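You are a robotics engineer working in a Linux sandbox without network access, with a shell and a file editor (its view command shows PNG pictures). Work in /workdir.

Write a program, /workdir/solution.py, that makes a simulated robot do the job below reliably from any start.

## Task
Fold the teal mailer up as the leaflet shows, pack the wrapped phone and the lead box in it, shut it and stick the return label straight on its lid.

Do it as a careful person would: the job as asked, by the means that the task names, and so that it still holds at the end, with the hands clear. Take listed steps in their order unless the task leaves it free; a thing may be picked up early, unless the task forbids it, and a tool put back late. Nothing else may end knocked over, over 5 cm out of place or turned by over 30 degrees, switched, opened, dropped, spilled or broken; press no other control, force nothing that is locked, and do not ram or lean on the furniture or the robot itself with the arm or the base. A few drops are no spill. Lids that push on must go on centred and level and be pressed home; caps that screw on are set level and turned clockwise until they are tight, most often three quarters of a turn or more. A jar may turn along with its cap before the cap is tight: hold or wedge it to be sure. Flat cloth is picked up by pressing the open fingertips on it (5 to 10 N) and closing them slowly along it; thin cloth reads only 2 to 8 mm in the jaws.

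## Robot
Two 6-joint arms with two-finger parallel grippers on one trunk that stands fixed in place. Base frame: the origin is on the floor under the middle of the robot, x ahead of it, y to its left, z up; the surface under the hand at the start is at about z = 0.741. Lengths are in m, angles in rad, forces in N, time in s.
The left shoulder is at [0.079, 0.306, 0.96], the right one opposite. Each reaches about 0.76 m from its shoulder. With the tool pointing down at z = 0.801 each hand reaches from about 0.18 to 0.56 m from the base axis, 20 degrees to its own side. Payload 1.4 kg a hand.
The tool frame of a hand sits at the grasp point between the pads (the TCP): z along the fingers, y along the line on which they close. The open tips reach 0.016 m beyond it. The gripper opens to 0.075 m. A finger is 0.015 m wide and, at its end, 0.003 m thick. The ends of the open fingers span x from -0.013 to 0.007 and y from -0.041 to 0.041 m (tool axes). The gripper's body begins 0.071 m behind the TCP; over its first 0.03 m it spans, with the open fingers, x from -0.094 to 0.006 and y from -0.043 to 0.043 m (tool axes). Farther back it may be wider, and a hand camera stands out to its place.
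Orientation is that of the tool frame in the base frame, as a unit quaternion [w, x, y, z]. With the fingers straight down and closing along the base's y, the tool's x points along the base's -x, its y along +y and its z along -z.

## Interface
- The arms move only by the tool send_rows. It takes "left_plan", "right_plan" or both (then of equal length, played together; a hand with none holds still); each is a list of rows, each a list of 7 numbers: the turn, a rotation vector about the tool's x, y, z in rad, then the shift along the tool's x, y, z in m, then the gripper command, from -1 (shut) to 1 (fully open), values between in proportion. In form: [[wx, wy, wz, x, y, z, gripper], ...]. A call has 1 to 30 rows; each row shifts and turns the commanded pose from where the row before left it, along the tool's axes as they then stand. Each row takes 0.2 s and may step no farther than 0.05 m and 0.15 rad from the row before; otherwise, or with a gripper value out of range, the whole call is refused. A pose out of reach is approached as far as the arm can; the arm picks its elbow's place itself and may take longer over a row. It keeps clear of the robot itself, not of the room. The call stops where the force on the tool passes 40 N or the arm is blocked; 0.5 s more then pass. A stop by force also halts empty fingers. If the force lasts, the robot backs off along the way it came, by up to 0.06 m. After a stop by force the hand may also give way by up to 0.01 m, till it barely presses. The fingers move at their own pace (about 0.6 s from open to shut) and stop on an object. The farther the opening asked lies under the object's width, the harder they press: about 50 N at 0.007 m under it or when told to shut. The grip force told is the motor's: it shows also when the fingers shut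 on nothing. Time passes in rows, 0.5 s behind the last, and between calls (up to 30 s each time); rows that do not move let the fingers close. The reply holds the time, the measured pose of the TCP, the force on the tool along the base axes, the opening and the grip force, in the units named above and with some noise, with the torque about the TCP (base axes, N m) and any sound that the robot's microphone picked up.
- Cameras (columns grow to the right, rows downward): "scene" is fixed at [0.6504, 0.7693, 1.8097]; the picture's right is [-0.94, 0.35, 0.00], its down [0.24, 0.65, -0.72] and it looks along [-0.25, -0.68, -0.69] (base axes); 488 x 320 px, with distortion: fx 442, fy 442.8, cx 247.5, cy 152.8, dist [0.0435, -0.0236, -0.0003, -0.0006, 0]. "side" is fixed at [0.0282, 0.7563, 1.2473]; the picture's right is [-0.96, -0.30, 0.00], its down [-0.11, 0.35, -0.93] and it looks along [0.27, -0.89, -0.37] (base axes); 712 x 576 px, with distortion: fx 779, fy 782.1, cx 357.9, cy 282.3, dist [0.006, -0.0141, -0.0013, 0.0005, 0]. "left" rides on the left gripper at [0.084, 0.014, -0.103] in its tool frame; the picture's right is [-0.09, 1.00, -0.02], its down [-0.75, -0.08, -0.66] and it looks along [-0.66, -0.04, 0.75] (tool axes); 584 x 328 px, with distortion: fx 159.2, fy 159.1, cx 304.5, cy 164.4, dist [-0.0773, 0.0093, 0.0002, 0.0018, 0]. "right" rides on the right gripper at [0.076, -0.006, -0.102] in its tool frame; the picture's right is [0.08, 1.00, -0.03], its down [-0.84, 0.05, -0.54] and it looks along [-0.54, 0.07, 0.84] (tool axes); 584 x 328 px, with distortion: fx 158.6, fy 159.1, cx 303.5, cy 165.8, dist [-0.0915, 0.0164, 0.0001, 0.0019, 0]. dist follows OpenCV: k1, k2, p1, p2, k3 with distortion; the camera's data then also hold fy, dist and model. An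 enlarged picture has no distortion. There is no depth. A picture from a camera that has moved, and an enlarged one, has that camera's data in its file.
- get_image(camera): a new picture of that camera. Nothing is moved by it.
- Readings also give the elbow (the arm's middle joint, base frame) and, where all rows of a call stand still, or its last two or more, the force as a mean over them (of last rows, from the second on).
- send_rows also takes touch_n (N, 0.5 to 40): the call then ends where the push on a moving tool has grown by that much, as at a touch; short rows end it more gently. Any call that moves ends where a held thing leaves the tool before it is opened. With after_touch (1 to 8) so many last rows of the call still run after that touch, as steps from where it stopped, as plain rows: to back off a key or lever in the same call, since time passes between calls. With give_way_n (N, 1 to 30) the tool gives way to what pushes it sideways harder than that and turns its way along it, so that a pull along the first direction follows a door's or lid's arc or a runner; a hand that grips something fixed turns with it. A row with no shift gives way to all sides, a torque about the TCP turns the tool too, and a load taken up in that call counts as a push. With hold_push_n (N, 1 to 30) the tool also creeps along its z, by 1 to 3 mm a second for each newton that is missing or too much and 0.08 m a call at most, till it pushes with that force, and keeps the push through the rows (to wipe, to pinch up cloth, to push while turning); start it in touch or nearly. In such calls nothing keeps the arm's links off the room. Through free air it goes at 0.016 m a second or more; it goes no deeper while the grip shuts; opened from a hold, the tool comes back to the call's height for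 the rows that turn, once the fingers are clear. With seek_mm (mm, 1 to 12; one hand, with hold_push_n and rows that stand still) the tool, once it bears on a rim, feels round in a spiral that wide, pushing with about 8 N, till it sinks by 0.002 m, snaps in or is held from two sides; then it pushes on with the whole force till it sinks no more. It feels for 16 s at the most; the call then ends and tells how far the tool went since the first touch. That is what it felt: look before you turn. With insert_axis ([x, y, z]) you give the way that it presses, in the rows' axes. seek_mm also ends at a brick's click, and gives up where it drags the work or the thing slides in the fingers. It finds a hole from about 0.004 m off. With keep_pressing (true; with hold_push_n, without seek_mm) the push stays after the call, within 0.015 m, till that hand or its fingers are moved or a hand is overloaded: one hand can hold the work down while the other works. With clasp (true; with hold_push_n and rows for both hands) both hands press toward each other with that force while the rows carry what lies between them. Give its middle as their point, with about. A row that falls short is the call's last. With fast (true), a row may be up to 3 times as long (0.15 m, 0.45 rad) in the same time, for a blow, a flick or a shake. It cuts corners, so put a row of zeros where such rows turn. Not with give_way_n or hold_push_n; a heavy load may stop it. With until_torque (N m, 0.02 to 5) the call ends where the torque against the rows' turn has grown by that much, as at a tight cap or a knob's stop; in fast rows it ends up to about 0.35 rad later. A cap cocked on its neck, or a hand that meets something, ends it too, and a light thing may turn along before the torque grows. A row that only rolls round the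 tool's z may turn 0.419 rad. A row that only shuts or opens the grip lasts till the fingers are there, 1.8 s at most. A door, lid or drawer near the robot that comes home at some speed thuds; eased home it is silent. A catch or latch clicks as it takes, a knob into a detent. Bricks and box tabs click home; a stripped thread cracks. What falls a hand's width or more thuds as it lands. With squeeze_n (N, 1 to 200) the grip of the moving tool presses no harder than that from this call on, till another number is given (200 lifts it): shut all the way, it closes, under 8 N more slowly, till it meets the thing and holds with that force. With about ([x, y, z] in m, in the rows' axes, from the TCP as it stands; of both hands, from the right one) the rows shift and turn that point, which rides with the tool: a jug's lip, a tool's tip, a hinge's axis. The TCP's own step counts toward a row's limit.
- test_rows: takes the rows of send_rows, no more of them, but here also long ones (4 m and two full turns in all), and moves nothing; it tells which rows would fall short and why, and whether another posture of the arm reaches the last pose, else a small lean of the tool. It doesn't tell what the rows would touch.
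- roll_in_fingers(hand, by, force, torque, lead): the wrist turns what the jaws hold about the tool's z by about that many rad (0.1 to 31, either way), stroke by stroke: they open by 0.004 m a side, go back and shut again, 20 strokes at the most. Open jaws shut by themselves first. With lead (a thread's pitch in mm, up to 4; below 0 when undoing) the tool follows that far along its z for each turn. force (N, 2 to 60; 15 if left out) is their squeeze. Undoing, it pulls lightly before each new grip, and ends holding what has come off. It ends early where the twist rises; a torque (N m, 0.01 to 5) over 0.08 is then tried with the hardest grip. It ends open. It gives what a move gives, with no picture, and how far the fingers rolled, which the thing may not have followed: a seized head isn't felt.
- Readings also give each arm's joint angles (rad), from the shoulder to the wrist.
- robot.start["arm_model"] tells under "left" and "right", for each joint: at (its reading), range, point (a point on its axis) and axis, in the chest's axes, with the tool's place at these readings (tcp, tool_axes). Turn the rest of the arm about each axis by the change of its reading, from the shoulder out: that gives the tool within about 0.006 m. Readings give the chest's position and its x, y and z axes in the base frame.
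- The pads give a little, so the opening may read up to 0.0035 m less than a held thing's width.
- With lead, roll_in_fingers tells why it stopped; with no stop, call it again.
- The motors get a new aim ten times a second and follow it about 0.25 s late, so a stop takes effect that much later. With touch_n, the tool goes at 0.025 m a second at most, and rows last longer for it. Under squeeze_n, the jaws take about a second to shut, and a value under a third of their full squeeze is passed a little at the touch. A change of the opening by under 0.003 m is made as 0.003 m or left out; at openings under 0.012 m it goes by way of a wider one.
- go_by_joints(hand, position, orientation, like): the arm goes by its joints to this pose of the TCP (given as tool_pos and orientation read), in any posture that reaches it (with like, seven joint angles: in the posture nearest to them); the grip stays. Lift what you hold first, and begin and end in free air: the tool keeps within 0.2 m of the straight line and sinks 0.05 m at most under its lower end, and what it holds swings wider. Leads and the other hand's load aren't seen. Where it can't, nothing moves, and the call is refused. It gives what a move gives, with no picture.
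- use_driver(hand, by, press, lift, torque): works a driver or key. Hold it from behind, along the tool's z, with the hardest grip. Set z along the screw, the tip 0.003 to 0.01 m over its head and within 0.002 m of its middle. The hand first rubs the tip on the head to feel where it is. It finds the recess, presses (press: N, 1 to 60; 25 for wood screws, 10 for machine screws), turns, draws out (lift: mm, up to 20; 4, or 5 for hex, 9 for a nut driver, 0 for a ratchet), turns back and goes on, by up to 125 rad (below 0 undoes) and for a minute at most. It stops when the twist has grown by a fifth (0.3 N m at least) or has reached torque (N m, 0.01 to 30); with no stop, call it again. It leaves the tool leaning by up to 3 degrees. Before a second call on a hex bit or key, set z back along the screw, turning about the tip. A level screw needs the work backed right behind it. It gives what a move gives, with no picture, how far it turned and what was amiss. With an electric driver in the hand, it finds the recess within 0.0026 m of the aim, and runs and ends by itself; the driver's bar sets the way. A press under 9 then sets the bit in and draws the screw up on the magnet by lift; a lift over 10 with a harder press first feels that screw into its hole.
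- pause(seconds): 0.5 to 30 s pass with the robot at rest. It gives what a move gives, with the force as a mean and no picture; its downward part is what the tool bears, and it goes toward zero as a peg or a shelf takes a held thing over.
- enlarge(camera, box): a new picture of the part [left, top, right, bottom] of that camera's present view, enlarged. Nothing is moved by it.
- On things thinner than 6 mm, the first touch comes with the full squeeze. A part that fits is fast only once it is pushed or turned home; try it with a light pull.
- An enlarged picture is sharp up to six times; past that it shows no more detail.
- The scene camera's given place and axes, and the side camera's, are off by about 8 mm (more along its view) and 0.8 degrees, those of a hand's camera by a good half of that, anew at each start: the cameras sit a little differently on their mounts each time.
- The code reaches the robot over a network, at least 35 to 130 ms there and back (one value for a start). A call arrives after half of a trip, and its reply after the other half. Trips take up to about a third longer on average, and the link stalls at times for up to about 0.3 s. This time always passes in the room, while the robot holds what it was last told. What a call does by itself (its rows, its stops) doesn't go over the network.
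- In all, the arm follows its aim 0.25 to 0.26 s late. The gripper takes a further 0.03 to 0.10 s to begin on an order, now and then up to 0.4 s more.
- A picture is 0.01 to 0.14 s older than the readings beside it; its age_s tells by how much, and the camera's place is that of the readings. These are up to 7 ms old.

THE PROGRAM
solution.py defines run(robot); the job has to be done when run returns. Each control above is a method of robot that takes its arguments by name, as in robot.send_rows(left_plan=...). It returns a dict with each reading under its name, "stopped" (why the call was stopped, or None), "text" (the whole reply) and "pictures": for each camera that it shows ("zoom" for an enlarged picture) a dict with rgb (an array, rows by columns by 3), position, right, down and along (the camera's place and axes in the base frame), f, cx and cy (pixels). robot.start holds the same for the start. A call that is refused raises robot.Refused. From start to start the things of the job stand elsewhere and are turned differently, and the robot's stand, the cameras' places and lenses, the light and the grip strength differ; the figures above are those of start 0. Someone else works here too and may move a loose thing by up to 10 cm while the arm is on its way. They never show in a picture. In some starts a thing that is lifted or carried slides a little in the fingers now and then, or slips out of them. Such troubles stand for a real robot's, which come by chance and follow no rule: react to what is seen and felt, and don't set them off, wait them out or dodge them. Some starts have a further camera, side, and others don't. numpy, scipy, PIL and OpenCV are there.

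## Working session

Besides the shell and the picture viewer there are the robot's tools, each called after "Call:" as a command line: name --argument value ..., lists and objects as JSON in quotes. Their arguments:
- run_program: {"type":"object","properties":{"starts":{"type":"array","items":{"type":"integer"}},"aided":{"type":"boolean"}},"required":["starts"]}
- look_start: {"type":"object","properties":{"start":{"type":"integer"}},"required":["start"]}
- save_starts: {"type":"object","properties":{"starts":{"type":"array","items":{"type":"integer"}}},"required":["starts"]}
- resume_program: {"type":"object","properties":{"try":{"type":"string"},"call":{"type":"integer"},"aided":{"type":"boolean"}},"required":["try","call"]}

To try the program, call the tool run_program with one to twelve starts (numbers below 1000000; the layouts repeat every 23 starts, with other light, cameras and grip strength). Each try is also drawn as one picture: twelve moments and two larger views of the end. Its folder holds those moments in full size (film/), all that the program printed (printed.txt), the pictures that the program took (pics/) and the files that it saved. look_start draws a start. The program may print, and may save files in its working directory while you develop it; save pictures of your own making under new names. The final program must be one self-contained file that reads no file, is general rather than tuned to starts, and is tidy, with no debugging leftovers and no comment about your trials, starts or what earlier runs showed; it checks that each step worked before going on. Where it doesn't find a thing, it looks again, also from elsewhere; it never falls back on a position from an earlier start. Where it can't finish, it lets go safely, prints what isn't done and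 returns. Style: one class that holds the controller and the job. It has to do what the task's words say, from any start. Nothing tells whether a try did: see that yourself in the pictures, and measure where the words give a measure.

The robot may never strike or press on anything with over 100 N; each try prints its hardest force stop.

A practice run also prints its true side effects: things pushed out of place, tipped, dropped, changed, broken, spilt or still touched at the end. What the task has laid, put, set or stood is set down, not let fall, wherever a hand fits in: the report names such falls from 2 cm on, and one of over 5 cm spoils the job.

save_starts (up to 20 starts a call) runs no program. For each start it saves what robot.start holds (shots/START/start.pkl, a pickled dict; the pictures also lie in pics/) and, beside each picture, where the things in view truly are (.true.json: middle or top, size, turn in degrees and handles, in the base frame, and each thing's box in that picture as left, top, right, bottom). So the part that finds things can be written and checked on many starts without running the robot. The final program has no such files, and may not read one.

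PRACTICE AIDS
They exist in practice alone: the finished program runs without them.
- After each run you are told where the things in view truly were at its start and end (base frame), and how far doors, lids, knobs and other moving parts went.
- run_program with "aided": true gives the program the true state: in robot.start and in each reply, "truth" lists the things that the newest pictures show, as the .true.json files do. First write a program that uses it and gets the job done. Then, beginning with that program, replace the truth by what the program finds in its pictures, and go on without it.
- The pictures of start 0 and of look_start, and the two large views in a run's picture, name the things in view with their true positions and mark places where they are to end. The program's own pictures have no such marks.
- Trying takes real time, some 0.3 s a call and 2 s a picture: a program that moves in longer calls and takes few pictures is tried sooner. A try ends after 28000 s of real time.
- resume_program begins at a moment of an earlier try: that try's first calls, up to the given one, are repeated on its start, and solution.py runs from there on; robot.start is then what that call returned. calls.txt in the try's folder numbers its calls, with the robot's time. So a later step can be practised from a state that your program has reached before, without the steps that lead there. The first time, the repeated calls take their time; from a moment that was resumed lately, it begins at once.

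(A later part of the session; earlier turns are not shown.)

```bash
cd /workdir; mkdir -p dev view; cat > dev/summ.py <<'E'
import json,glob,pickle,numpy as np,cv2
ims=[]
for s in range(23):
    T={}
    for f in glob.glob(f'shots/{s}/pics/*.true.json'):
        for t in json.load(open(f))['things']: T[t['name']]=t
    st=pickle.load(open(f'shots/{s}/start.pkl','rb'))
    print('---',s,list(st['pictures']), st['pictures']['scene']['position'],st['pictures']['scene']['f'],st['pictures']['scene']['rgb'].shape, st['left_tool_pos'],st['right_tool_pos'])
    for n in ['teal mailer','teal mailer inside','wrapped phone','lead box','return label','label feeder']:
        t=T.get(n)
        if t: print('  ',n,t.get('centre',t.get('top')),t['size'],t['yaw'],t.get('tilt'))
    print('   ',[n.replace('teal mailer','') for n in T if n not in ['teal mailer','teal mailer inside','wrapped phone','lead box','return label','label feeder']])
    im=st['pictures']['scene']['rgb'][:,:,::-1].copy()
    im=cv2.resize(im,(488,320))
    cv2.putText(im,str(s),(5,20),0,0.7,(0,255,255),2)
    ims.append(im)
ims.append(np.zeros_like(ims[0]))
for k in range(2):
    cv2.imwrite(f'view/scenes{k}.png',np.vstack([np.hstack(ims[12*k+3*r:12*k+3*r+3]) for r in range(4)]))
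E
python3 dev/summ.py
```

```text
--- 0 ['scene', 'right', 'left', 'side'] [0.6504 0.7693 1.8097] 442.0 (320, 488, 3) [0.2986, 0.3978, 0.9533] [0.3309, -0.3141, 0.9539]
   teal mailer [0.268, -0.105, 0.742] [0.181, 0.112, 0.002] -62.0 0
   teal mailer inside [0.271, -0.104, 0.743] [0.142, 0.086] -62.0 None
   wrapped phone [0.499, 0.028, 0.751] [0.138, 0.058, 0.017] -93.0 0
   lead box [0.38, 0.076, 0.752] [0.087, 0.046, 0.019] -162.0 0
   return label [0.363, -0.404, 0.816] [0.06, 0.09, 0.0] -117.0 0
   label feeder [0.396, -0.421, 0.778] [0.12, 0.118, 0.075] -117.0 0
    [' right inner wall', ' right wall top', ' right outer wall', ' right front ear', ' right back ear', 'green wide plug', 'blue wide plug', ' front wall', 'blue small plug', ' right lid wing']
--- 1 ['scene', 'right', 'left', 'side'] [ 0.724  -0.4984  1.5648] 336.0 (320, 488, 3) [0.3839, 0.1976, 0.9478] [0.2955, -0.1535, 1.0048]
   teal mailer [0.42, -0.058, 0.734] [0.181, 0.112, 0.002] -49.0 0
   teal mailer inside [0.423, -0.055, 0.735] [0.142, 0.086] -49.0 None
   wrapped phone [0.592, 0.211, 0.743] [0.138, 0.058, 0.017] -107.0 1
   lead box [0.364, 0.282, 0.744] [0.087, 0.046, 0.021] 158.0 0
   return label [0.577, -0.269, 0.808] [0.06, 0.09, 0.0] -122.0 0
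    [' left lid wing', ' left back ear', ' left inner wall', ' left wall top', ' left outer wall', ' front wall', ' left front ear', ' right front ear', ' lid', ' back wall', ' tuck flap']
--- 2 ['scene', 'right', 'left', 'side'] [ 0.2222 -1.0347  1.558 ] 429.0 (320, 488, 3) [0.2785, 0.4364, 0.9818] [0.3219, -0.2285, 1.0073]
   teal mailer [0.339, -0.069, 0.731] [0.181, 0.112, 0.002] -99.0 0
   teal mailer inside [0.343, -0.07, 0.732] [0.142, 0.086] -99.0 None
   wrapped phone [0.61, 0.136, 0.739] [0.138, 0.058, 0.017] 76.0 0
   lead box [0.505, 0.141, 0.74] [0.09, 0.047, 0.019] -33.0 0
   return label [0.472, -0.371, 0.805] [0.06, 0.09, 0.0] -109.0 0
   label feeder [0.508, -0.383, 0.768] [0.12, 0.118, 0.075] -109.0 0
    [' right wall top', ' right inner wall', ' right outer wall', ' right back ear', ' right front ear', ' right lid wing', ' back wall', ' front wall', ' lid', 'blue wide plug']
--- 3 ['scene', 'right', 'left', 'side'] [0.1931 0.869  1.6435] 433.3 (320, 488, 3) [0.3583, 0.1664, 0.9535] [0.3581, -0.1621, 0.9526]
   teal mailer [0.32, -0.077, 0.74] [0.181, 0.112, 0.002] -74.0 0
   teal mailer inside [0.324, -0.076, 0.741] [0.142, 0.086] -74.0 None
   wrapped phone [0.576, 0.203, 0.747] [0.138, 0.058, 0.017] 28.0 0
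   lead box [0.429, 0.212, 0.749] [0.079, 0.042, 0.02] -87.0 0
   return label [0.403, -0.345, 0.814] [0.06, 0.09, 0.0] -67.0 0
    [' right outer wall', ' right wall top', ' right back ear', ' right inner wall', ' right front ear', ' left inner wall', ' left back ear', ' back wall', ' left wall top', ' front wall', ' left lid wing']
--- 4 ['scene', 'right', 'left', 'side'] [ 0.3048 -0.6403  1.464 ] 384.1 (320, 488, 3) [0.3191, 0.5279, 0.9494] [0.3112, -0.12, 0.9949]
   teal mailer [0.435, -0.017, 0.735] [0.181, 0.112, 0.002] -128.0 0
   teal mailer inside [0.438, -0.019, 0.736] [0.142, 0.086] -128.0 None
   wrapped phone [0.63, 0.184, 0.742] [0.138, 0.058, 0.017] 178.0 0
   lead box [0.507, 0.25, 0.743] [0.078, 0.041, 0.019] -175.0 0
   return label [0.609, -0.317, 0.809] [0.06, 0.09, 0.0] -79.0 0
    [' right wall top', ' right inner wall', ' right outer wall', ' right front ear', ' right back ear', ' front wall', ' back wall', ' right lid wing', ' lid', ' left front ear', ' left outer wall']
--- 5 ['scene', 'right', 'left', 'side'] [0.3142 1.1077 1.6355] 442.0 (320, 488, 3) [0.2463, 0.4806, 0.9858] [0.3142, -0.103, 0.9601]
   teal mailer [0.491, 0.044, 0.747] [0.181, 0.112, 0.002] -100.0 0
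   teal mailer inside [0.495, 0.043, 0.748] [0.142, 0.086] -100.0 None
   wrapped phone [0.649, 0.201, 0.756] [0.138, 0.058, 0.017] -59.0 1
   lead box [0.503, 0.232, 0.758] [0.082, 0.043, 0.019] 179.0 0
   return label [0.56, -0.257, 0.821] [0.06, 0.09, 0.0] -119.0 0
   label feeder [0.593, -0.275, 0.784] [0.12, 0.118, 0.075] -119.0 0
    [' right front ear', ' right inner wall', ' right wall top', ' right outer wall', ' front wall', ' right back ear', ' back wall', ' left front ear', ' right lid wing', ' left outer wall']
--- 6 ['scene', 'right', 'left', 'side'] [0.1594 0.5018 1.5373] 293.8 (320, 488, 3) [0.2958, 0.1593, 1.0109] [0.3032, -0.1341, 0.9931]
   teal mailer [0.282, -0.002, 0.741] [0.181, 0.112, 0.002] -67.0 0
   teal mailer inside [0.285, -0.001, 0.742] [0.142, 0.086] -67.0 None
   wrapped phone [0.457, 0.21, 0.749] [0.138, 0.058, 0.017] -155.0 1
   lead box [0.293, 0.234, 0.75] [0.086, 0.045, 0.021] -77.0 0
   return label [0.497, -0.329, 0.815] [0.06, 0.09, 0.0] -93.0 0
    [' right wall top', ' right outer wall', ' right inner wall', ' right front ear', ' left back ear', ' right back ear', ' left wall top', ' left outer wall', ' left inner wall', ' left lid wing', ' front wall']
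--- 7 ['scene', 'right', 'left', 'side'] [-0.0606  0.8658  1.6455] 446.4 (320, 488, 3) [0.2999, 0.1478, 0.9613] [0.2604, -0.0851, 1.0139]
   teal mailer [0.333, 0.009, 0.749] [0.181, 0.112, 0.002] -100.0 0
   teal mailer inside [0.336, 0.008, 0.75] [0.142, 0.086] -100.0 None
   wrapped phone [0.435, 0.205, 0.758] [0.138, 0.058, 0.017] -160.0 1
   lead box [0.236, 0.217, 0.757] [0.078, 0.041, 0.019] -21.0 0
   return label [0.515, -0.289, 0.823] [0.06, 0.09, 0.0] -116.0 0
    [' left front ear', ' left outer wall', ' left wall top', ' left inner wall', ' front wall', ' left back ear', ' right front ear', ' right outer wall', ' right wall top', ' right inner wall', ' back wall']
--- 8 ['scene', 'right', 'left', 'side'] [0.2381 0.73   1.432 ] 301.4 (320, 488, 3) [0.3046, 0.2517, 0.954] [0.2672, -0.0559, 1.0039]
   teal mailer [0.427, 0.056, 0.742] [0.181, 0.112, 0.002] -88.0 0
   teal mailer inside [0.431, 0.057, 0.743] [0.142, 0.086] -88.0 None
   wrapped phone [0.575, 0.261, 0.75] [0.138, 0.058, 0.017] -164.0 0
   lead box [0.397, 0.365, 0.751] [0.08, 0.042, 0.02] -67.0 0
   return label [0.566, -0.201, 0.816] [0.06, 0.09, 0.0] -99.0 0
    [' left front ear', ' left inner wall', ' left wall top', ' left outer wall', ' right front ear', ' front wall', ' left back ear', ' right outer wall', ' right wall top', ' right inner wall', ' back wall']
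--- 9 ['scene', 'right', 'left', 'side'] [ 0.0188 -0.9058  1.6386] 429.0 (320, 488, 3) [0.3018, 0.1425, 0.9583] [0.3013, -0.141, 0.9574]
   teal mailer [0.28, -0.035, 0.745] [0.181, 0.112, 0.002] -114.0 0
   teal mailer inside [0.284, -0.037, 0.746] [0.142, 0.086] -114.0 None
   wrapped phone [0.454, 0.212, 0.752] [0.138, 0.058, 0.017] -122.0 0
   lead box [0.306, 0.288, 0.754] [0.082, 0.043, 0.02] -31.0 0
   return label [0.339, -0.304, 0.819] [0.06, 0.09, 0.0] -105.0 0
    [' right back ear', ' left inner wall', ' left wall top', ' right outer wall', ' left front ear', ' left outer wall', ' right wall top', ' back wall', ' right lid wing', ' right inner wall', ' lid']
--- 10 ['scene', 'right', 'left', 'side'] [ 0.6819 -0.5812  1.5024] 312.9 (320, 488, 3) [0.3139, 0.1205, 0.962] [0.2985, -0.1466, 0.9886]
   teal mailer [0.239, -0.046, 0.75] [0.181, 0.112, 0.002] -109.0 0
   teal mailer inside [0.243, -0.047, 0.751] [0.142, 0.086] -109.0 None
   wrapped phone [0.479, 0.112, 0.757] [0.138, 0.058, 0.017] 96.0 0
   lead box [0.39, 0.148, 0.759] [0.087, 0.046, 0.021] -112.0 0
   return label [0.481, -0.386, 0.824] [0.06, 0.09, 0.0] -92.0 0
    [' left inner wall', ' left wall top', ' left outer wall', ' left back ear', ' right back ear', ' left front ear', ' back wall', ' right lid wing', ' right outer wall', ' lid', ' right wall top']
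--- 11 ['scene', 'right', 'left', 'side'] [0.6059 0.4304 1.5759] 315.2 (320, 488, 3) [0.3144, 0.2383, 1.0166] [0.2604, -0.0688, 0.9993]
   teal mailer [0.351, 0.054, 0.739] [0.181, 0.112, 0.002] -125.0 0
   teal mailer inside [0.354, 0.052, 0.74] [0.142, 0.086] -125.0 None
   wrapped phone [0.531, 0.224, 0.747] [0.138, 0.058, 0.017] -98.0 3
   lead box [0.294, 0.258, 0.748] [0.079, 0.042, 0.021] -169.0 0
   return label [0.525, -0.25, 0.812] [0.06, 0.09, 0.0] -115.0 0
    [' right wall top', ' right inner wall', ' right outer wall', ' right front ear', ' right back ear', ' left front ear', ' left outer wall', ' left wall top', ' front wall', ' back wall', ' left inner wall']
--- 12 ['scene', 'right', 'left', 'side'] [0.2365 0.5155 1.4417] 304.2 (320, 488, 3) [0.2719, 0.0148, 0.9613] [0.2816, -0.2756, 0.9597]
   teal mailer [0.407, -0.17, 0.747] [0.181, 0.112, 0.002] -101.0 0
   teal mailer inside [0.411, -0.171, 0.748] [0.142, 0.086] -101.0 None
   wrapped phone [0.289, 0.092, 0.755] [0.138, 0.058, 0.017] 88.0 0
   lead box [0.562, 0.126, 0.756] [0.08, 0.042, 0.019] -24.0 0
   return label [0.534, -0.435, 0.821] [0.06, 0.09, 0.0] -103.0 0
    [' right front ear', ' left front ear', ' right outer wall', ' right wall top', ' right inner wall', ' front wall', ' left wall top', ' left inner wall', ' left outer wall', ' right back ear', ' back wall']
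--- 13 ['scene', 'right', 'left', 'side'] [0.7125 0.564  1.42  ] 358.7 (320, 488, 3) [0.3089, 0.118, 0.9538] [0.251, -0.4738, 1.0096]
   teal mailer [0.369, -0.085, 0.74] [0.181, 0.112, 0.002] -91.0 0
   teal mailer inside [0.373, -0.085, 0.741] [0.142, 0.086] -91.0 None
   wrapped phone [0.63, 0.156, 0.747] [0.138, 0.058, 0.017] -166.0 0
   lead box [0.42, 0.243, 0.748] [0.087, 0.045, 0.019] -94.0 0
   return label [0.586, -0.318, 0.814] [0.06, 0.09, 0.0] -114.0 0
    [' left inner wall', ' left wall top', ' left front ear', ' left outer wall', ' left back ear', ' front wall', 'green wide plug', ' left lid wing', ' back wall', 'green small plug', ' right inner wall']
--- 14 ['scene', 'right', 'left', 'side'] [ 0.1238 -0.6118  1.4535] 433.3 (320, 488, 3) [0.3091, 0.1217, 0.9496] [0.3098, -0.1158, 0.9499]
   teal mailer [0.36, -0.04, 0.737] [0.181, 0.112, 0.002] -100.0 0
   teal mailer inside [0.364, -0.041, 0.738] [0.142, 0.086] -100.0 None
   wrapped phone [0.601, 0.161, 0.744] [0.138, 0.058, 0.017] -140.0 0
   lead box [0.392, 0.243, 0.745] [0.078, 0.041, 0.019] -154.0 0
   return label [0.521, -0.296, 0.811] [0.06, 0.09, 0.0] -110.0 0
    [' left front ear', ' right outer wall', ' right front ear', ' left wall top', ' right wall top', ' left outer wall', ' left inner wall', ' front wall', ' right inner wall', ' right back ear', ' back wall']
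--- 15 ['scene', 'right', 'left', 'side'] [0.1199 0.6271 1.3073] 407.1 (320, 488, 3) [0.2667, 0.0411, 0.9976] [0.3107, -0.2425, 0.9827]
   teal mailer [0.271, -0.124, 0.732] [0.181, 0.112, 0.002] -86.0 0
   teal mailer inside [0.275, -0.124, 0.733] [0.142, 0.086] -86.0 None
   wrapped phone [0.458, 0.111, 0.739] [0.138, 0.058, 0.017] -6.0 0
   lead box [0.359, 0.219, 0.741] [0.088, 0.046, 0.021] -130.0 0
   return label [0.378, -0.382, 0.806] [0.06, 0.09, 0.0] -110.0 0
   label feeder [0.414, -0.395, 0.768] [0.12, 0.118, 0.075] -110.0 0
    [' right outer wall', ' right wall top', ' right back ear', ' right inner wall', ' left inner wall', ' left wall top', ' left outer wall', ' right front ear', ' left back ear', ' back wall']
--- 16 ['scene', 'right', 'left', 'side'] [0.484 0.544 1.628] 384.5 (320, 488, 3) [0.2913, 0.416, 1.0005] [0.2978, -0.258, 0.9578]
   teal mailer [0.328, -0.124, 0.746] [0.181, 0.112, 0.002] -95.0 0
   teal mailer inside [0.332, -0.124, 0.747] [0.142, 0.086] -95.0 None
   wrapped phone [0.524, 0.088, 0.753] [0.138, 0.058, 0.017] 173.0 0
   lead box [0.403, 0.163, 0.755] [0.085, 0.045, 0.021] -1.0 0
   return label [0.457, -0.393, 0.82] [0.06, 0.09, 0.0] -75.0 0
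   label feeder [0.493, -0.383, 0.782] [0.12, 0.118, 0.075] -75.0 0
    [' right wall top', ' right outer wall', ' right inner wall', ' right front ear', ' right back ear', ' front wall', ' back wall', ' right lid wing', 'blue small plug', ' lid']
--- 17 ['scene', 'right', 'left', 'side'] [ 0.0203 -0.8659  1.7162] 429.0 (320, 488, 3) [0.319, 0.0979, 0.9494] [0.342, -0.1969, 0.9479]
   teal mailer [0.326, -0.106, 0.735] [0.181, 0.112, 0.002] -107.0 0
   teal mailer inside [0.33, -0.107, 0.736] [0.142, 0.086] -107.0 None
   wrapped phone [0.552, 0.179, 0.743] [0.138, 0.058, 0.017] -81.0 0
   lead box [0.452, 0.144, 0.744] [0.086, 0.045, 0.019] -60.0 0
   return label [0.547, -0.322, 0.809] [0.06, 0.09, 0.0] -118.0 0
    [' right back ear', ' right outer wall', ' left inner wall', ' right wall top', ' left wall top', ' left front ear', ' back wall', ' right inner wall', ' left outer wall', ' right lid wing', ' right front ear']
--- 18 ['scene', 'right', 'left', 'side'] [ 0.1645 -0.7181  1.4212] 433.3 (320, 488, 3) [0.3608, 0.4828, 0.9418] [0.3303, -0.2146, 0.9922]
   teal mailer [0.338, -0.105, 0.734] [0.181, 0.112, 0.002] -84.0 0
   teal mailer inside [0.342, -0.104, 0.735] [0.142, 0.086] -84.0 None
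   wrapped phone [0.634, 0.13, 0.741] [0.138, 0.058, 0.017] 22.0 0
   lead box [0.483, 0.156, 0.743] [0.083, 0.044, 0.021] -136.0 0
   return label [0.488, -0.373, 0.808] [0.06, 0.09, 0.0] -86.0 0
   label feeder [0.526, -0.37, 0.77] [0.12, 0.118, 0.075] -86.0 0
    [' right outer wall', ' right wall top', ' right front ear', ' right inner wall', ' right back ear', ' front wall', ' back wall', ' right lid wing', ' lid', ' left outer wall']
--- 19 ['scene', 'right', 'left', 'side'] [ 0.3556 -0.6686  1.5368] 413.8 (320, 488, 3) [0.3083, 0.1213, 0.962] [0.3002, -0.1423, 0.9819]
   teal mailer [0.451, -0.035, 0.749] [0.181, 0.112, 0.002] -102.0 0
   teal mailer inside [0.455, -0.035, 0.75] [0.142, 0.086] -102.0 None
   wrapped phone [0.607, 0.134, 0.757] [0.138, 0.058, 0.017] -123.0 1
   lead box [0.342, 0.175, 0.757] [0.081, 0.042, 0.019] -96.0 0
   return label [0.564, -0.318, 0.823] [0.06, 0.09, 0.0] -109.0 0
    [' left front ear', ' right front ear', ' front wall', ' right wall top', ' right outer wall', ' right inner wall', ' left outer wall', ' left wall top', ' left inner wall', ' right back ear', ' left back ear']
--- 20 ['scene', 'right', 'left', 'side'] [ 0.2084 -0.6571  1.4817] 429.0 (320, 488, 3) [0.3472, 0.186, 0.9541] [0.3048, -0.1287, 0.9773]
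   teal mailer [0.253, -0.022, 0.741] [0.181, 0.112, 0.002] -91.0 0
   teal mailer inside [0.257, -0.022, 0.742] [0.142, 0.086] -91.0 None
   wrapped phone [0.479, 0.209, 0.748] [0.138, 0.058, 0.017] 27.0 0
   lead box [0.288, 0.254, 0.75] [0.089, 0.047, 0.02] 178.0 0
   return label [0.376, -0.322, 0.815] [0.06, 0.09, 0.0] -71.0 0
    [' left inner wall', ' left back ear', ' right back ear', ' left wall top', ' right outer wall', ' right wall top', ' left outer wall', ' left lid wing', ' right inner wall', ' back wall', ' right lid wing']
--- 21 ['scene', 'right', 'left', 'side'] [0.216  0.5802 1.6186] 424.8 (320, 488, 3) [0.2575, 0.4728, 0.9924] [0.3187, -0.0919, 0.9443]
   teal mailer [0.448, -0.014, 0.731] [0.181, 0.112, 0.002] -89.0 0
   teal mailer inside [0.452, -0.014, 0.732] [0.142, 0.086] -89.0 None
   wrapped phone [0.748, 0.244, 0.739] [0.138, 0.058, 0.017] 77.0 0
   lead box [0.568, 0.214, 0.74] [0.09, 0.047, 0.02] 52.0 0
   return label [0.58, -0.275, 0.805] [0.06, 0.09, 0.0] -62.0 0
    [' right front ear', ' front wall', ' right outer wall', ' right wall top', ' right inner wall', ' left front ear', ' right back ear', ' back wall', ' left outer wall', ' left wall top', ' left back ear']
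--- 22 ['scene', 'right', 'left', 'side'] [ 0.2553 -0.8666  1.3255] 442.0 (320, 488, 3) [0.2706, 0.0209, 0.9483] [0.3001, -0.2554, 0.9818]
   teal mailer [0.314, -0.139, 0.733] [0.181, 0.112, 0.002] -79.0 0
   teal mailer inside [0.318, -0.138, 0.734] [0.142, 0.086] -79.0 None
   wrapped phone [0.531, 0.098, 0.741] [0.138, 0.058, 0.017] -61.0 0
   lead box [0.305, 0.135, 0.742] [0.091, 0.048, 0.021] -44.0 0
   return label [0.489, -0.388, 0.807] [0.06, 0.09, 0.0] -98.0 0
    [' left inner wall', ' left wall top', ' left outer wall', ' left front ear', ' left back ear', ' right outer wall', ' right front ear', ' right wall top', ' right inner wall', ' right back ear', ' front wall']
```

View /workdir/view/scenes0.png

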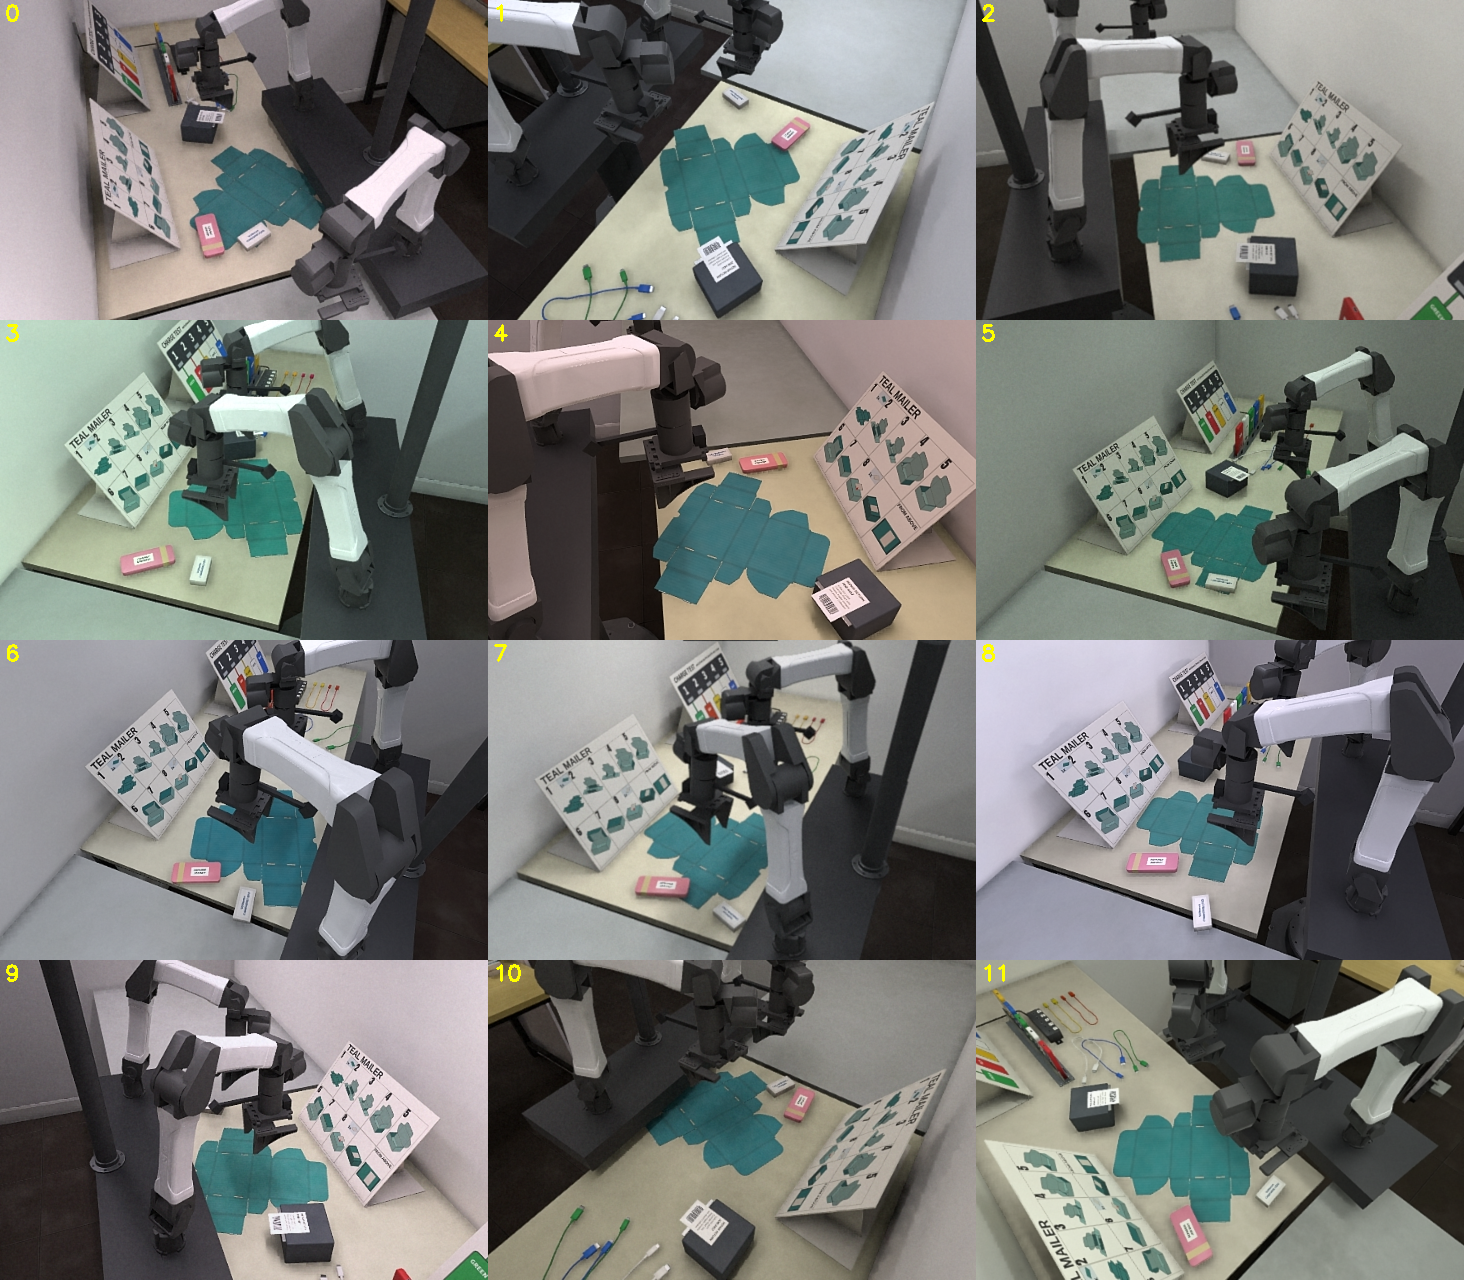

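View /workdir/view/scenes1.png

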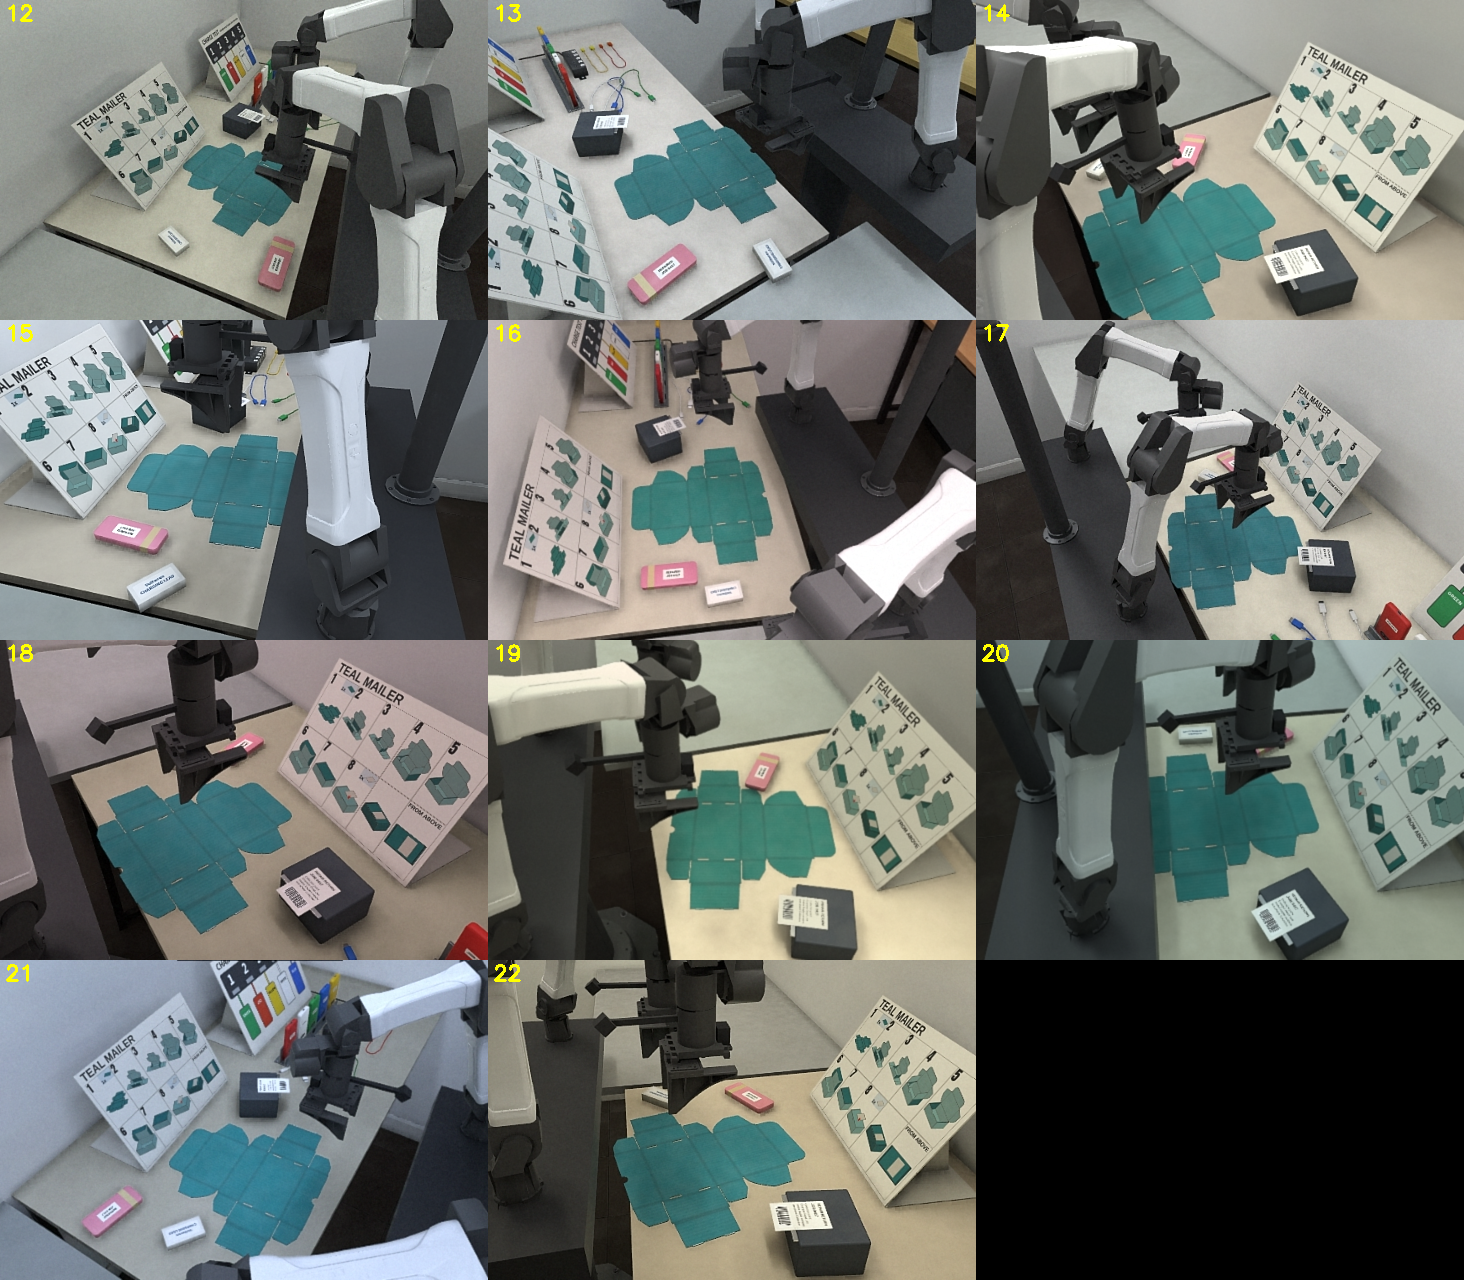

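```bash
cd /workdir; cat > solution.py <<'E'
import numpy as np, json
def run(robot):
    s=robot.start
    print(json.dumps(s.get('truth')))
    for b in [[275,40,488,250],[275,50,385,150],[360,70,470,170],[275,110,385,210],[350,150,460,250],[100,140,310,320],[270,210,400,320],[60,100,220,240]]:
        r=robot.enlarge(camera='scene',box=b)
        print(r['text'], {k:(v if k!='rgb' else v.shape) for k,v in r['pictures']['zoom'].items()})
        print(json.dumps(r.get('truth')))
    print([m for m in dir(robot) if not m.startswith('_')])
E
python3 - <<'E'
import pickle,cv2,numpy as np
ims=[]
for s in range(23):
    st=pickle.load(open(f'/workdir/shots/{s}/start.pkl','rb'))
    im=st['pictures']['side']['rgb'][:,:,::-1].copy()
    print(s,st['pictures']['side']['position'],st['pictures']['side']['f'])
    im=cv2.resize(im,(356,288),interpolation=cv2.INTER_AREA)
    cv2.putText(im,str(s),(5,20),0,0.7,(0,255,255),2)
    ims.append(im)
ims.append(np.zeros_like(ims[0]));ims.append(np.zeros_like(ims[0]))
cv2.imwrite('/workdir/view/sides.png',np.vstack([np.hstack(ims[5*r:5*r+5]) for r in range(5)]))
E
```

```text
0 [0.0282 0.7563 1.2473] 779.0
1 [0.0234 0.7423 1.1962] 728.6
2 [0.1727 0.8569 1.0596] 810.7
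3 [-0.0941  1.3822  1.4195] 779.0
4 [-0.1051  0.7883  1.0454] 786.8
5 [-0.1529 -0.9305  1.3329] 779.0
6 [0.6494 0.725  1.0649] 739.7
7 [ 0.0715 -0.827   1.2245] 651.5
8 [ 0.1422 -0.6495  1.1975] 760.4
9 [0.1738 0.7853 1.134 ] 741.1
10 [ 0.1161 -0.8697  1.2289] 688.9
11 [-0.1174  1.0242  1.2609] 802.6
12 [ 0.1626 -0.9511  1.1382] 779.0
13 [0.0364 0.6169 1.2525] 656.3
14 [0.0234 1.0467 1.2803] 763.7
15 [ 0.1693 -0.8696  1.1096] 786.8
16 [ 0.0683 -0.8452  1.1035] 771.3
17 [ 0.0608 -0.8234  1.0906] 653.3
18 [-0.0204  0.8472  1.1319] 779.0
19 [0.1673 0.7261 1.0867] 794.7
20 [0.683  0.6391 1.2113] 662.7
21 [ 0.0903 -0.7385  1.053 ] 699.1
22 [0.2174 0.666  1.2279] 682.6
```

Call:
run_program --starts '[14]' --aided true

```text
start 14: the program ran to its end; ended at 1 s after 8 calls; force stops 0; side effects: none; picture: runs/003_start14/film.png
truly, at the start (base frame, m): teal mailer middle [0.36, -0.04, 0.737], turned -100.0 degrees; wrapped phone middle [0.601, 0.161, 0.744], turned -140.0 degrees; teal mailer inside top [0.364, -0.041, 0.738], turned -100.0 degrees; lead box middle [0.392, 0.243, 0.745], turned -154.0 degrees; return label middle [0.521, -0.296, 0.811], turned -110.0 degrees; teal mailer left front ear middle [0.297, 0.085, 0.737], turned to -0.0 degrees (shut 90.0, open 0.0); teal mailer right outer wall middle [0.339, -0.159, 0.737], turned to -0.0 degrees (shut 90.0, open 0.0); teal mailer right front ear middle [0.258, -0.137, 0.737], turned to -0.0 degrees (shut 90.0, open 0.0); teal mailer left wall top middle [0.386, 0.109, 0.737], turned to 0.0 degrees (shut 90.0, open 0.0); teal mailer right wall top middle [0.334, -0.189, 0.737], turned to 0.0 degrees (shut 90.0, open 0.0); teal mailer left outer wall middle [0.381, 0.078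, 0.737], turned to -0.0 degrees (shut 90.0, open 0.0); teal mailer left inner wall middle [0.391, 0.139, 0.737], turned to 0.0 degrees (shut 90.0, open 0.0); teal mailer front wall middle [0.277, -0.026, 0.737], turned to 0.0 degrees (shut 90.0, open 0.0); teal mailer right inner wall middle [0.329, -0.22, 0.737], turned to 0.0 degrees (shut 90.0, open 0.0); teal mailer right back ear middle [0.423, -0.166, 0.737], turned to 0.0 degrees (shut 90.0, open 0.0); teal mailer back wall middle [0.444, -0.055, 0.737], turned to -0.0 degrees (shut 90.0, open 0.0)
truly, at the end (base frame, m): teal mailer middle [0.36, -0.04, 0.737], turned -100.0 degrees; wrapped phone middle [0.601, 0.161, 0.744], turned -140.0 degrees; teal mailer inside top [0.364, -0.041, 0.738], turned -100.0 degrees; lead box middle [0.392, 0.243, 0.745], turned -154.0 degrees; return label middle [0.521, -0.296, 0.811], turned -110.0 degrees; teal mailer left front ear middle [0.297, 0.085, 0.737], turned to -0.0 degrees (shut 90.0, open 0.0); teal mailer right outer wall middle [0.339, -0.159, 0.737], turned to -0.0 degrees (shut 90.0, open 0.0); teal mailer right front ear middle [0.258, -0.137, 0.737], turned to -0.0 degrees (shut 90.0, open 0.0); teal mailer left wall top middle [0.386, 0.109, 0.737], turned to 0.0 degrees (shut 90.0, open 0.0); teal mailer right wall top middle [0.334, -0.189, 0.737], turned to 0.0 degrees (shut 90.0, open 0.0); teal mailer left outer wall middle [0.381, 0.078, 0.737], turned to -0.0 degrees (shut 90.0, open 0.0); teal mailer left inner wall middle [0.391, 0.139, 0.737], turned to 0.0 degrees (shut 90.0, open 0.0); teal mailer front wall middle [0.277, -0.026, 0.737], turned to 0.0 degrees (shut 90.0, open 0.0); teal mailer right inner wall middle [0.329, -0.22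, 0.737], turned to 0.0 degrees (shut 90.0, open 0.0); teal mailer right back ear middle [0.423, -0.166, 0.737], turned to 0.0 degrees (shut 90.0, open 0.0); teal mailer back wall middle [0.444, -0.055, 0.737], turned to -0.0 degrees (shut 90.0, open 0.0)
truly, parts that move: teal mailer left front ear turns from 90 (shut) to 0 (open) degrees: -0 at the start, -0 to -0 on the way, -0 at the end; teal mailer right outer wall turns from 90 (shut) to 0 (open) degrees: -0 at the start, -0 to -0 on the way, -0 at the end; teal mailer right front ear turns from 90 (shut) to 0 (open) degrees: -0 at the start, -0 to -0 on the way, -0 at the end; teal mailer left wall top turns from 90 (shut) to 0 (open) degrees: 0 at the start, 0 to 0 on the way, 0 at the end; teal mailer right wall top turns from 90 (shut) to 0 (open) degrees: 0 at the start, 0 to 0 on the way, 0 at the end; teal mailer left outer wall turns from 90 (shut) to 0 (open) degrees: -0 at the start, -0 to -0 on the way, -0 at the end; teal mailer left inner wall turns from 90 (shut) to 0 (open) degrees: 0 at the start, 0 to 0 on the way, 0 at the end; teal mailer front wall turns from 90 (shut) to 0 (open) degrees: 0 at the start, 0 to 0 on the way, 0 at the end
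0.019], "yaw": -154.0, "tilt": 0, "foot_top_z": [0.736, 0.755]}, {"name": "return label", "centre": [0.521, -0.296, 0.811], "size": [0.06, 0.09, 0.0], "yaw": -110.0, "tilt": 0, "foot_top_z": [0.81, 0.812]}, {"name": "teal mailer left front ear", "centre": [0.297, 0.085, 0.737], "handles": [[0.304, 0.104, 0.737]], "moves": "turns", "axis": [0.99, -0.17, 0.0], "pivot": [0.291, 0.061, 0.737], "now": -0.0, "shut_open": [90.0, 0.0]}, {"name": "teal mailer right outer wall", "centre": [0.339, -0.159, 0.737], "moves": "turns", "axis": [-0.99, 0.17, 0.0], "pivot": [0.344, -0.13, 0.737], "now": -0.0, "shut_open": [90.0, 0.0]}, {"name": "teal mailer right front ear", "centre": [0.258, -0.137, 0.737], "handles": [[0.259, -0.157, 0.737]], "moves": "turns", "axis": [-0.99, 0.17, 0.0], "pivot": [0.26, -0.113, 0.737], "now": -0.0, "shut_open": [90.0, 0.0]}, {"name": "teal mailer left wall top", "centre": [0.386, 0.109, 0.737], "moves": "turns", "axis": [0.99, -0.17, 0.0], "pivot": [0.386, 0.106, 0.737], "now": 0.0, "shut_open": [90.0, 0.0]}, {"name": "teal mailer right wall top", "centre": [0.334, -0.189, 0.737], "moves": "turns", "axis": [-0.99, 0.17, 0.0], "pivot": [0.334, -0.187, 0.737], "now": 0.0, "shut_open": [90.0, 0.0]}, {"name": "teal mailer left outer wall", "centre": [0.381, 0.078, 0.737], "moves": "turns", "axis": [0.99, -0.17, 0.0], "pivot": [0.376, 0.049, 0.737], "now": -0.0, "shut_open": [90.0, 0.0]}, {"name": "teal mailer left inner wall", "centre": [0.391, 0.139, 0.737], "handles": [[0.395, 0.16, 0.737]], "moves": "turns", "axis": [0.99, -0.17, 0.0], "pivot": [0.386, 0.111, 0.737], "now": 0.0, "shut_open": [90.0, 0.0]}, {"name": "teal mailer front wall", "centre": [0.277, -0.026, 0.737], "moves": "turns", "axis": [0.17, 0.99, 0.0], "pivot": [0.305, -0.031, 0.737], "now":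 0.0, "shut_open": [90.0, 0.0]}, {"name": "teal mailer right inner wall", "centre": [0.329, -0.22, 0.737], "handles": [[0.325, -0.24, 0.737]], "moves": "turns", "axis": [-0.99, 0.17, 0.0], "pivot": [0.333, -0.192, 0.737], "now": 0.0, "shut_open": [90.0, 0.0]}, {"name": "teal mailer right back ear", "centre": [0.423, -0.166, 0.737], "handles": [[0.415, -0.185, 0.737]], "moves": "turns", "axis": [-0.99, 0.17, 0.0], "pivot": [0.429, -0.142, 0.737], "now": 0.0, "shut_open": [90.0, 0.0]}, {"name": "teal mailer back wall", "centre": [0.444, -0.055, 0.737], "moves": "turns", "axis": [-0.17, -0.99, 0.0], "pivot": [0.415, -0.05, 0.737], "now": -0.0, "shut_open": [90.0, 0.0]}]
['Refused', 'start']
```

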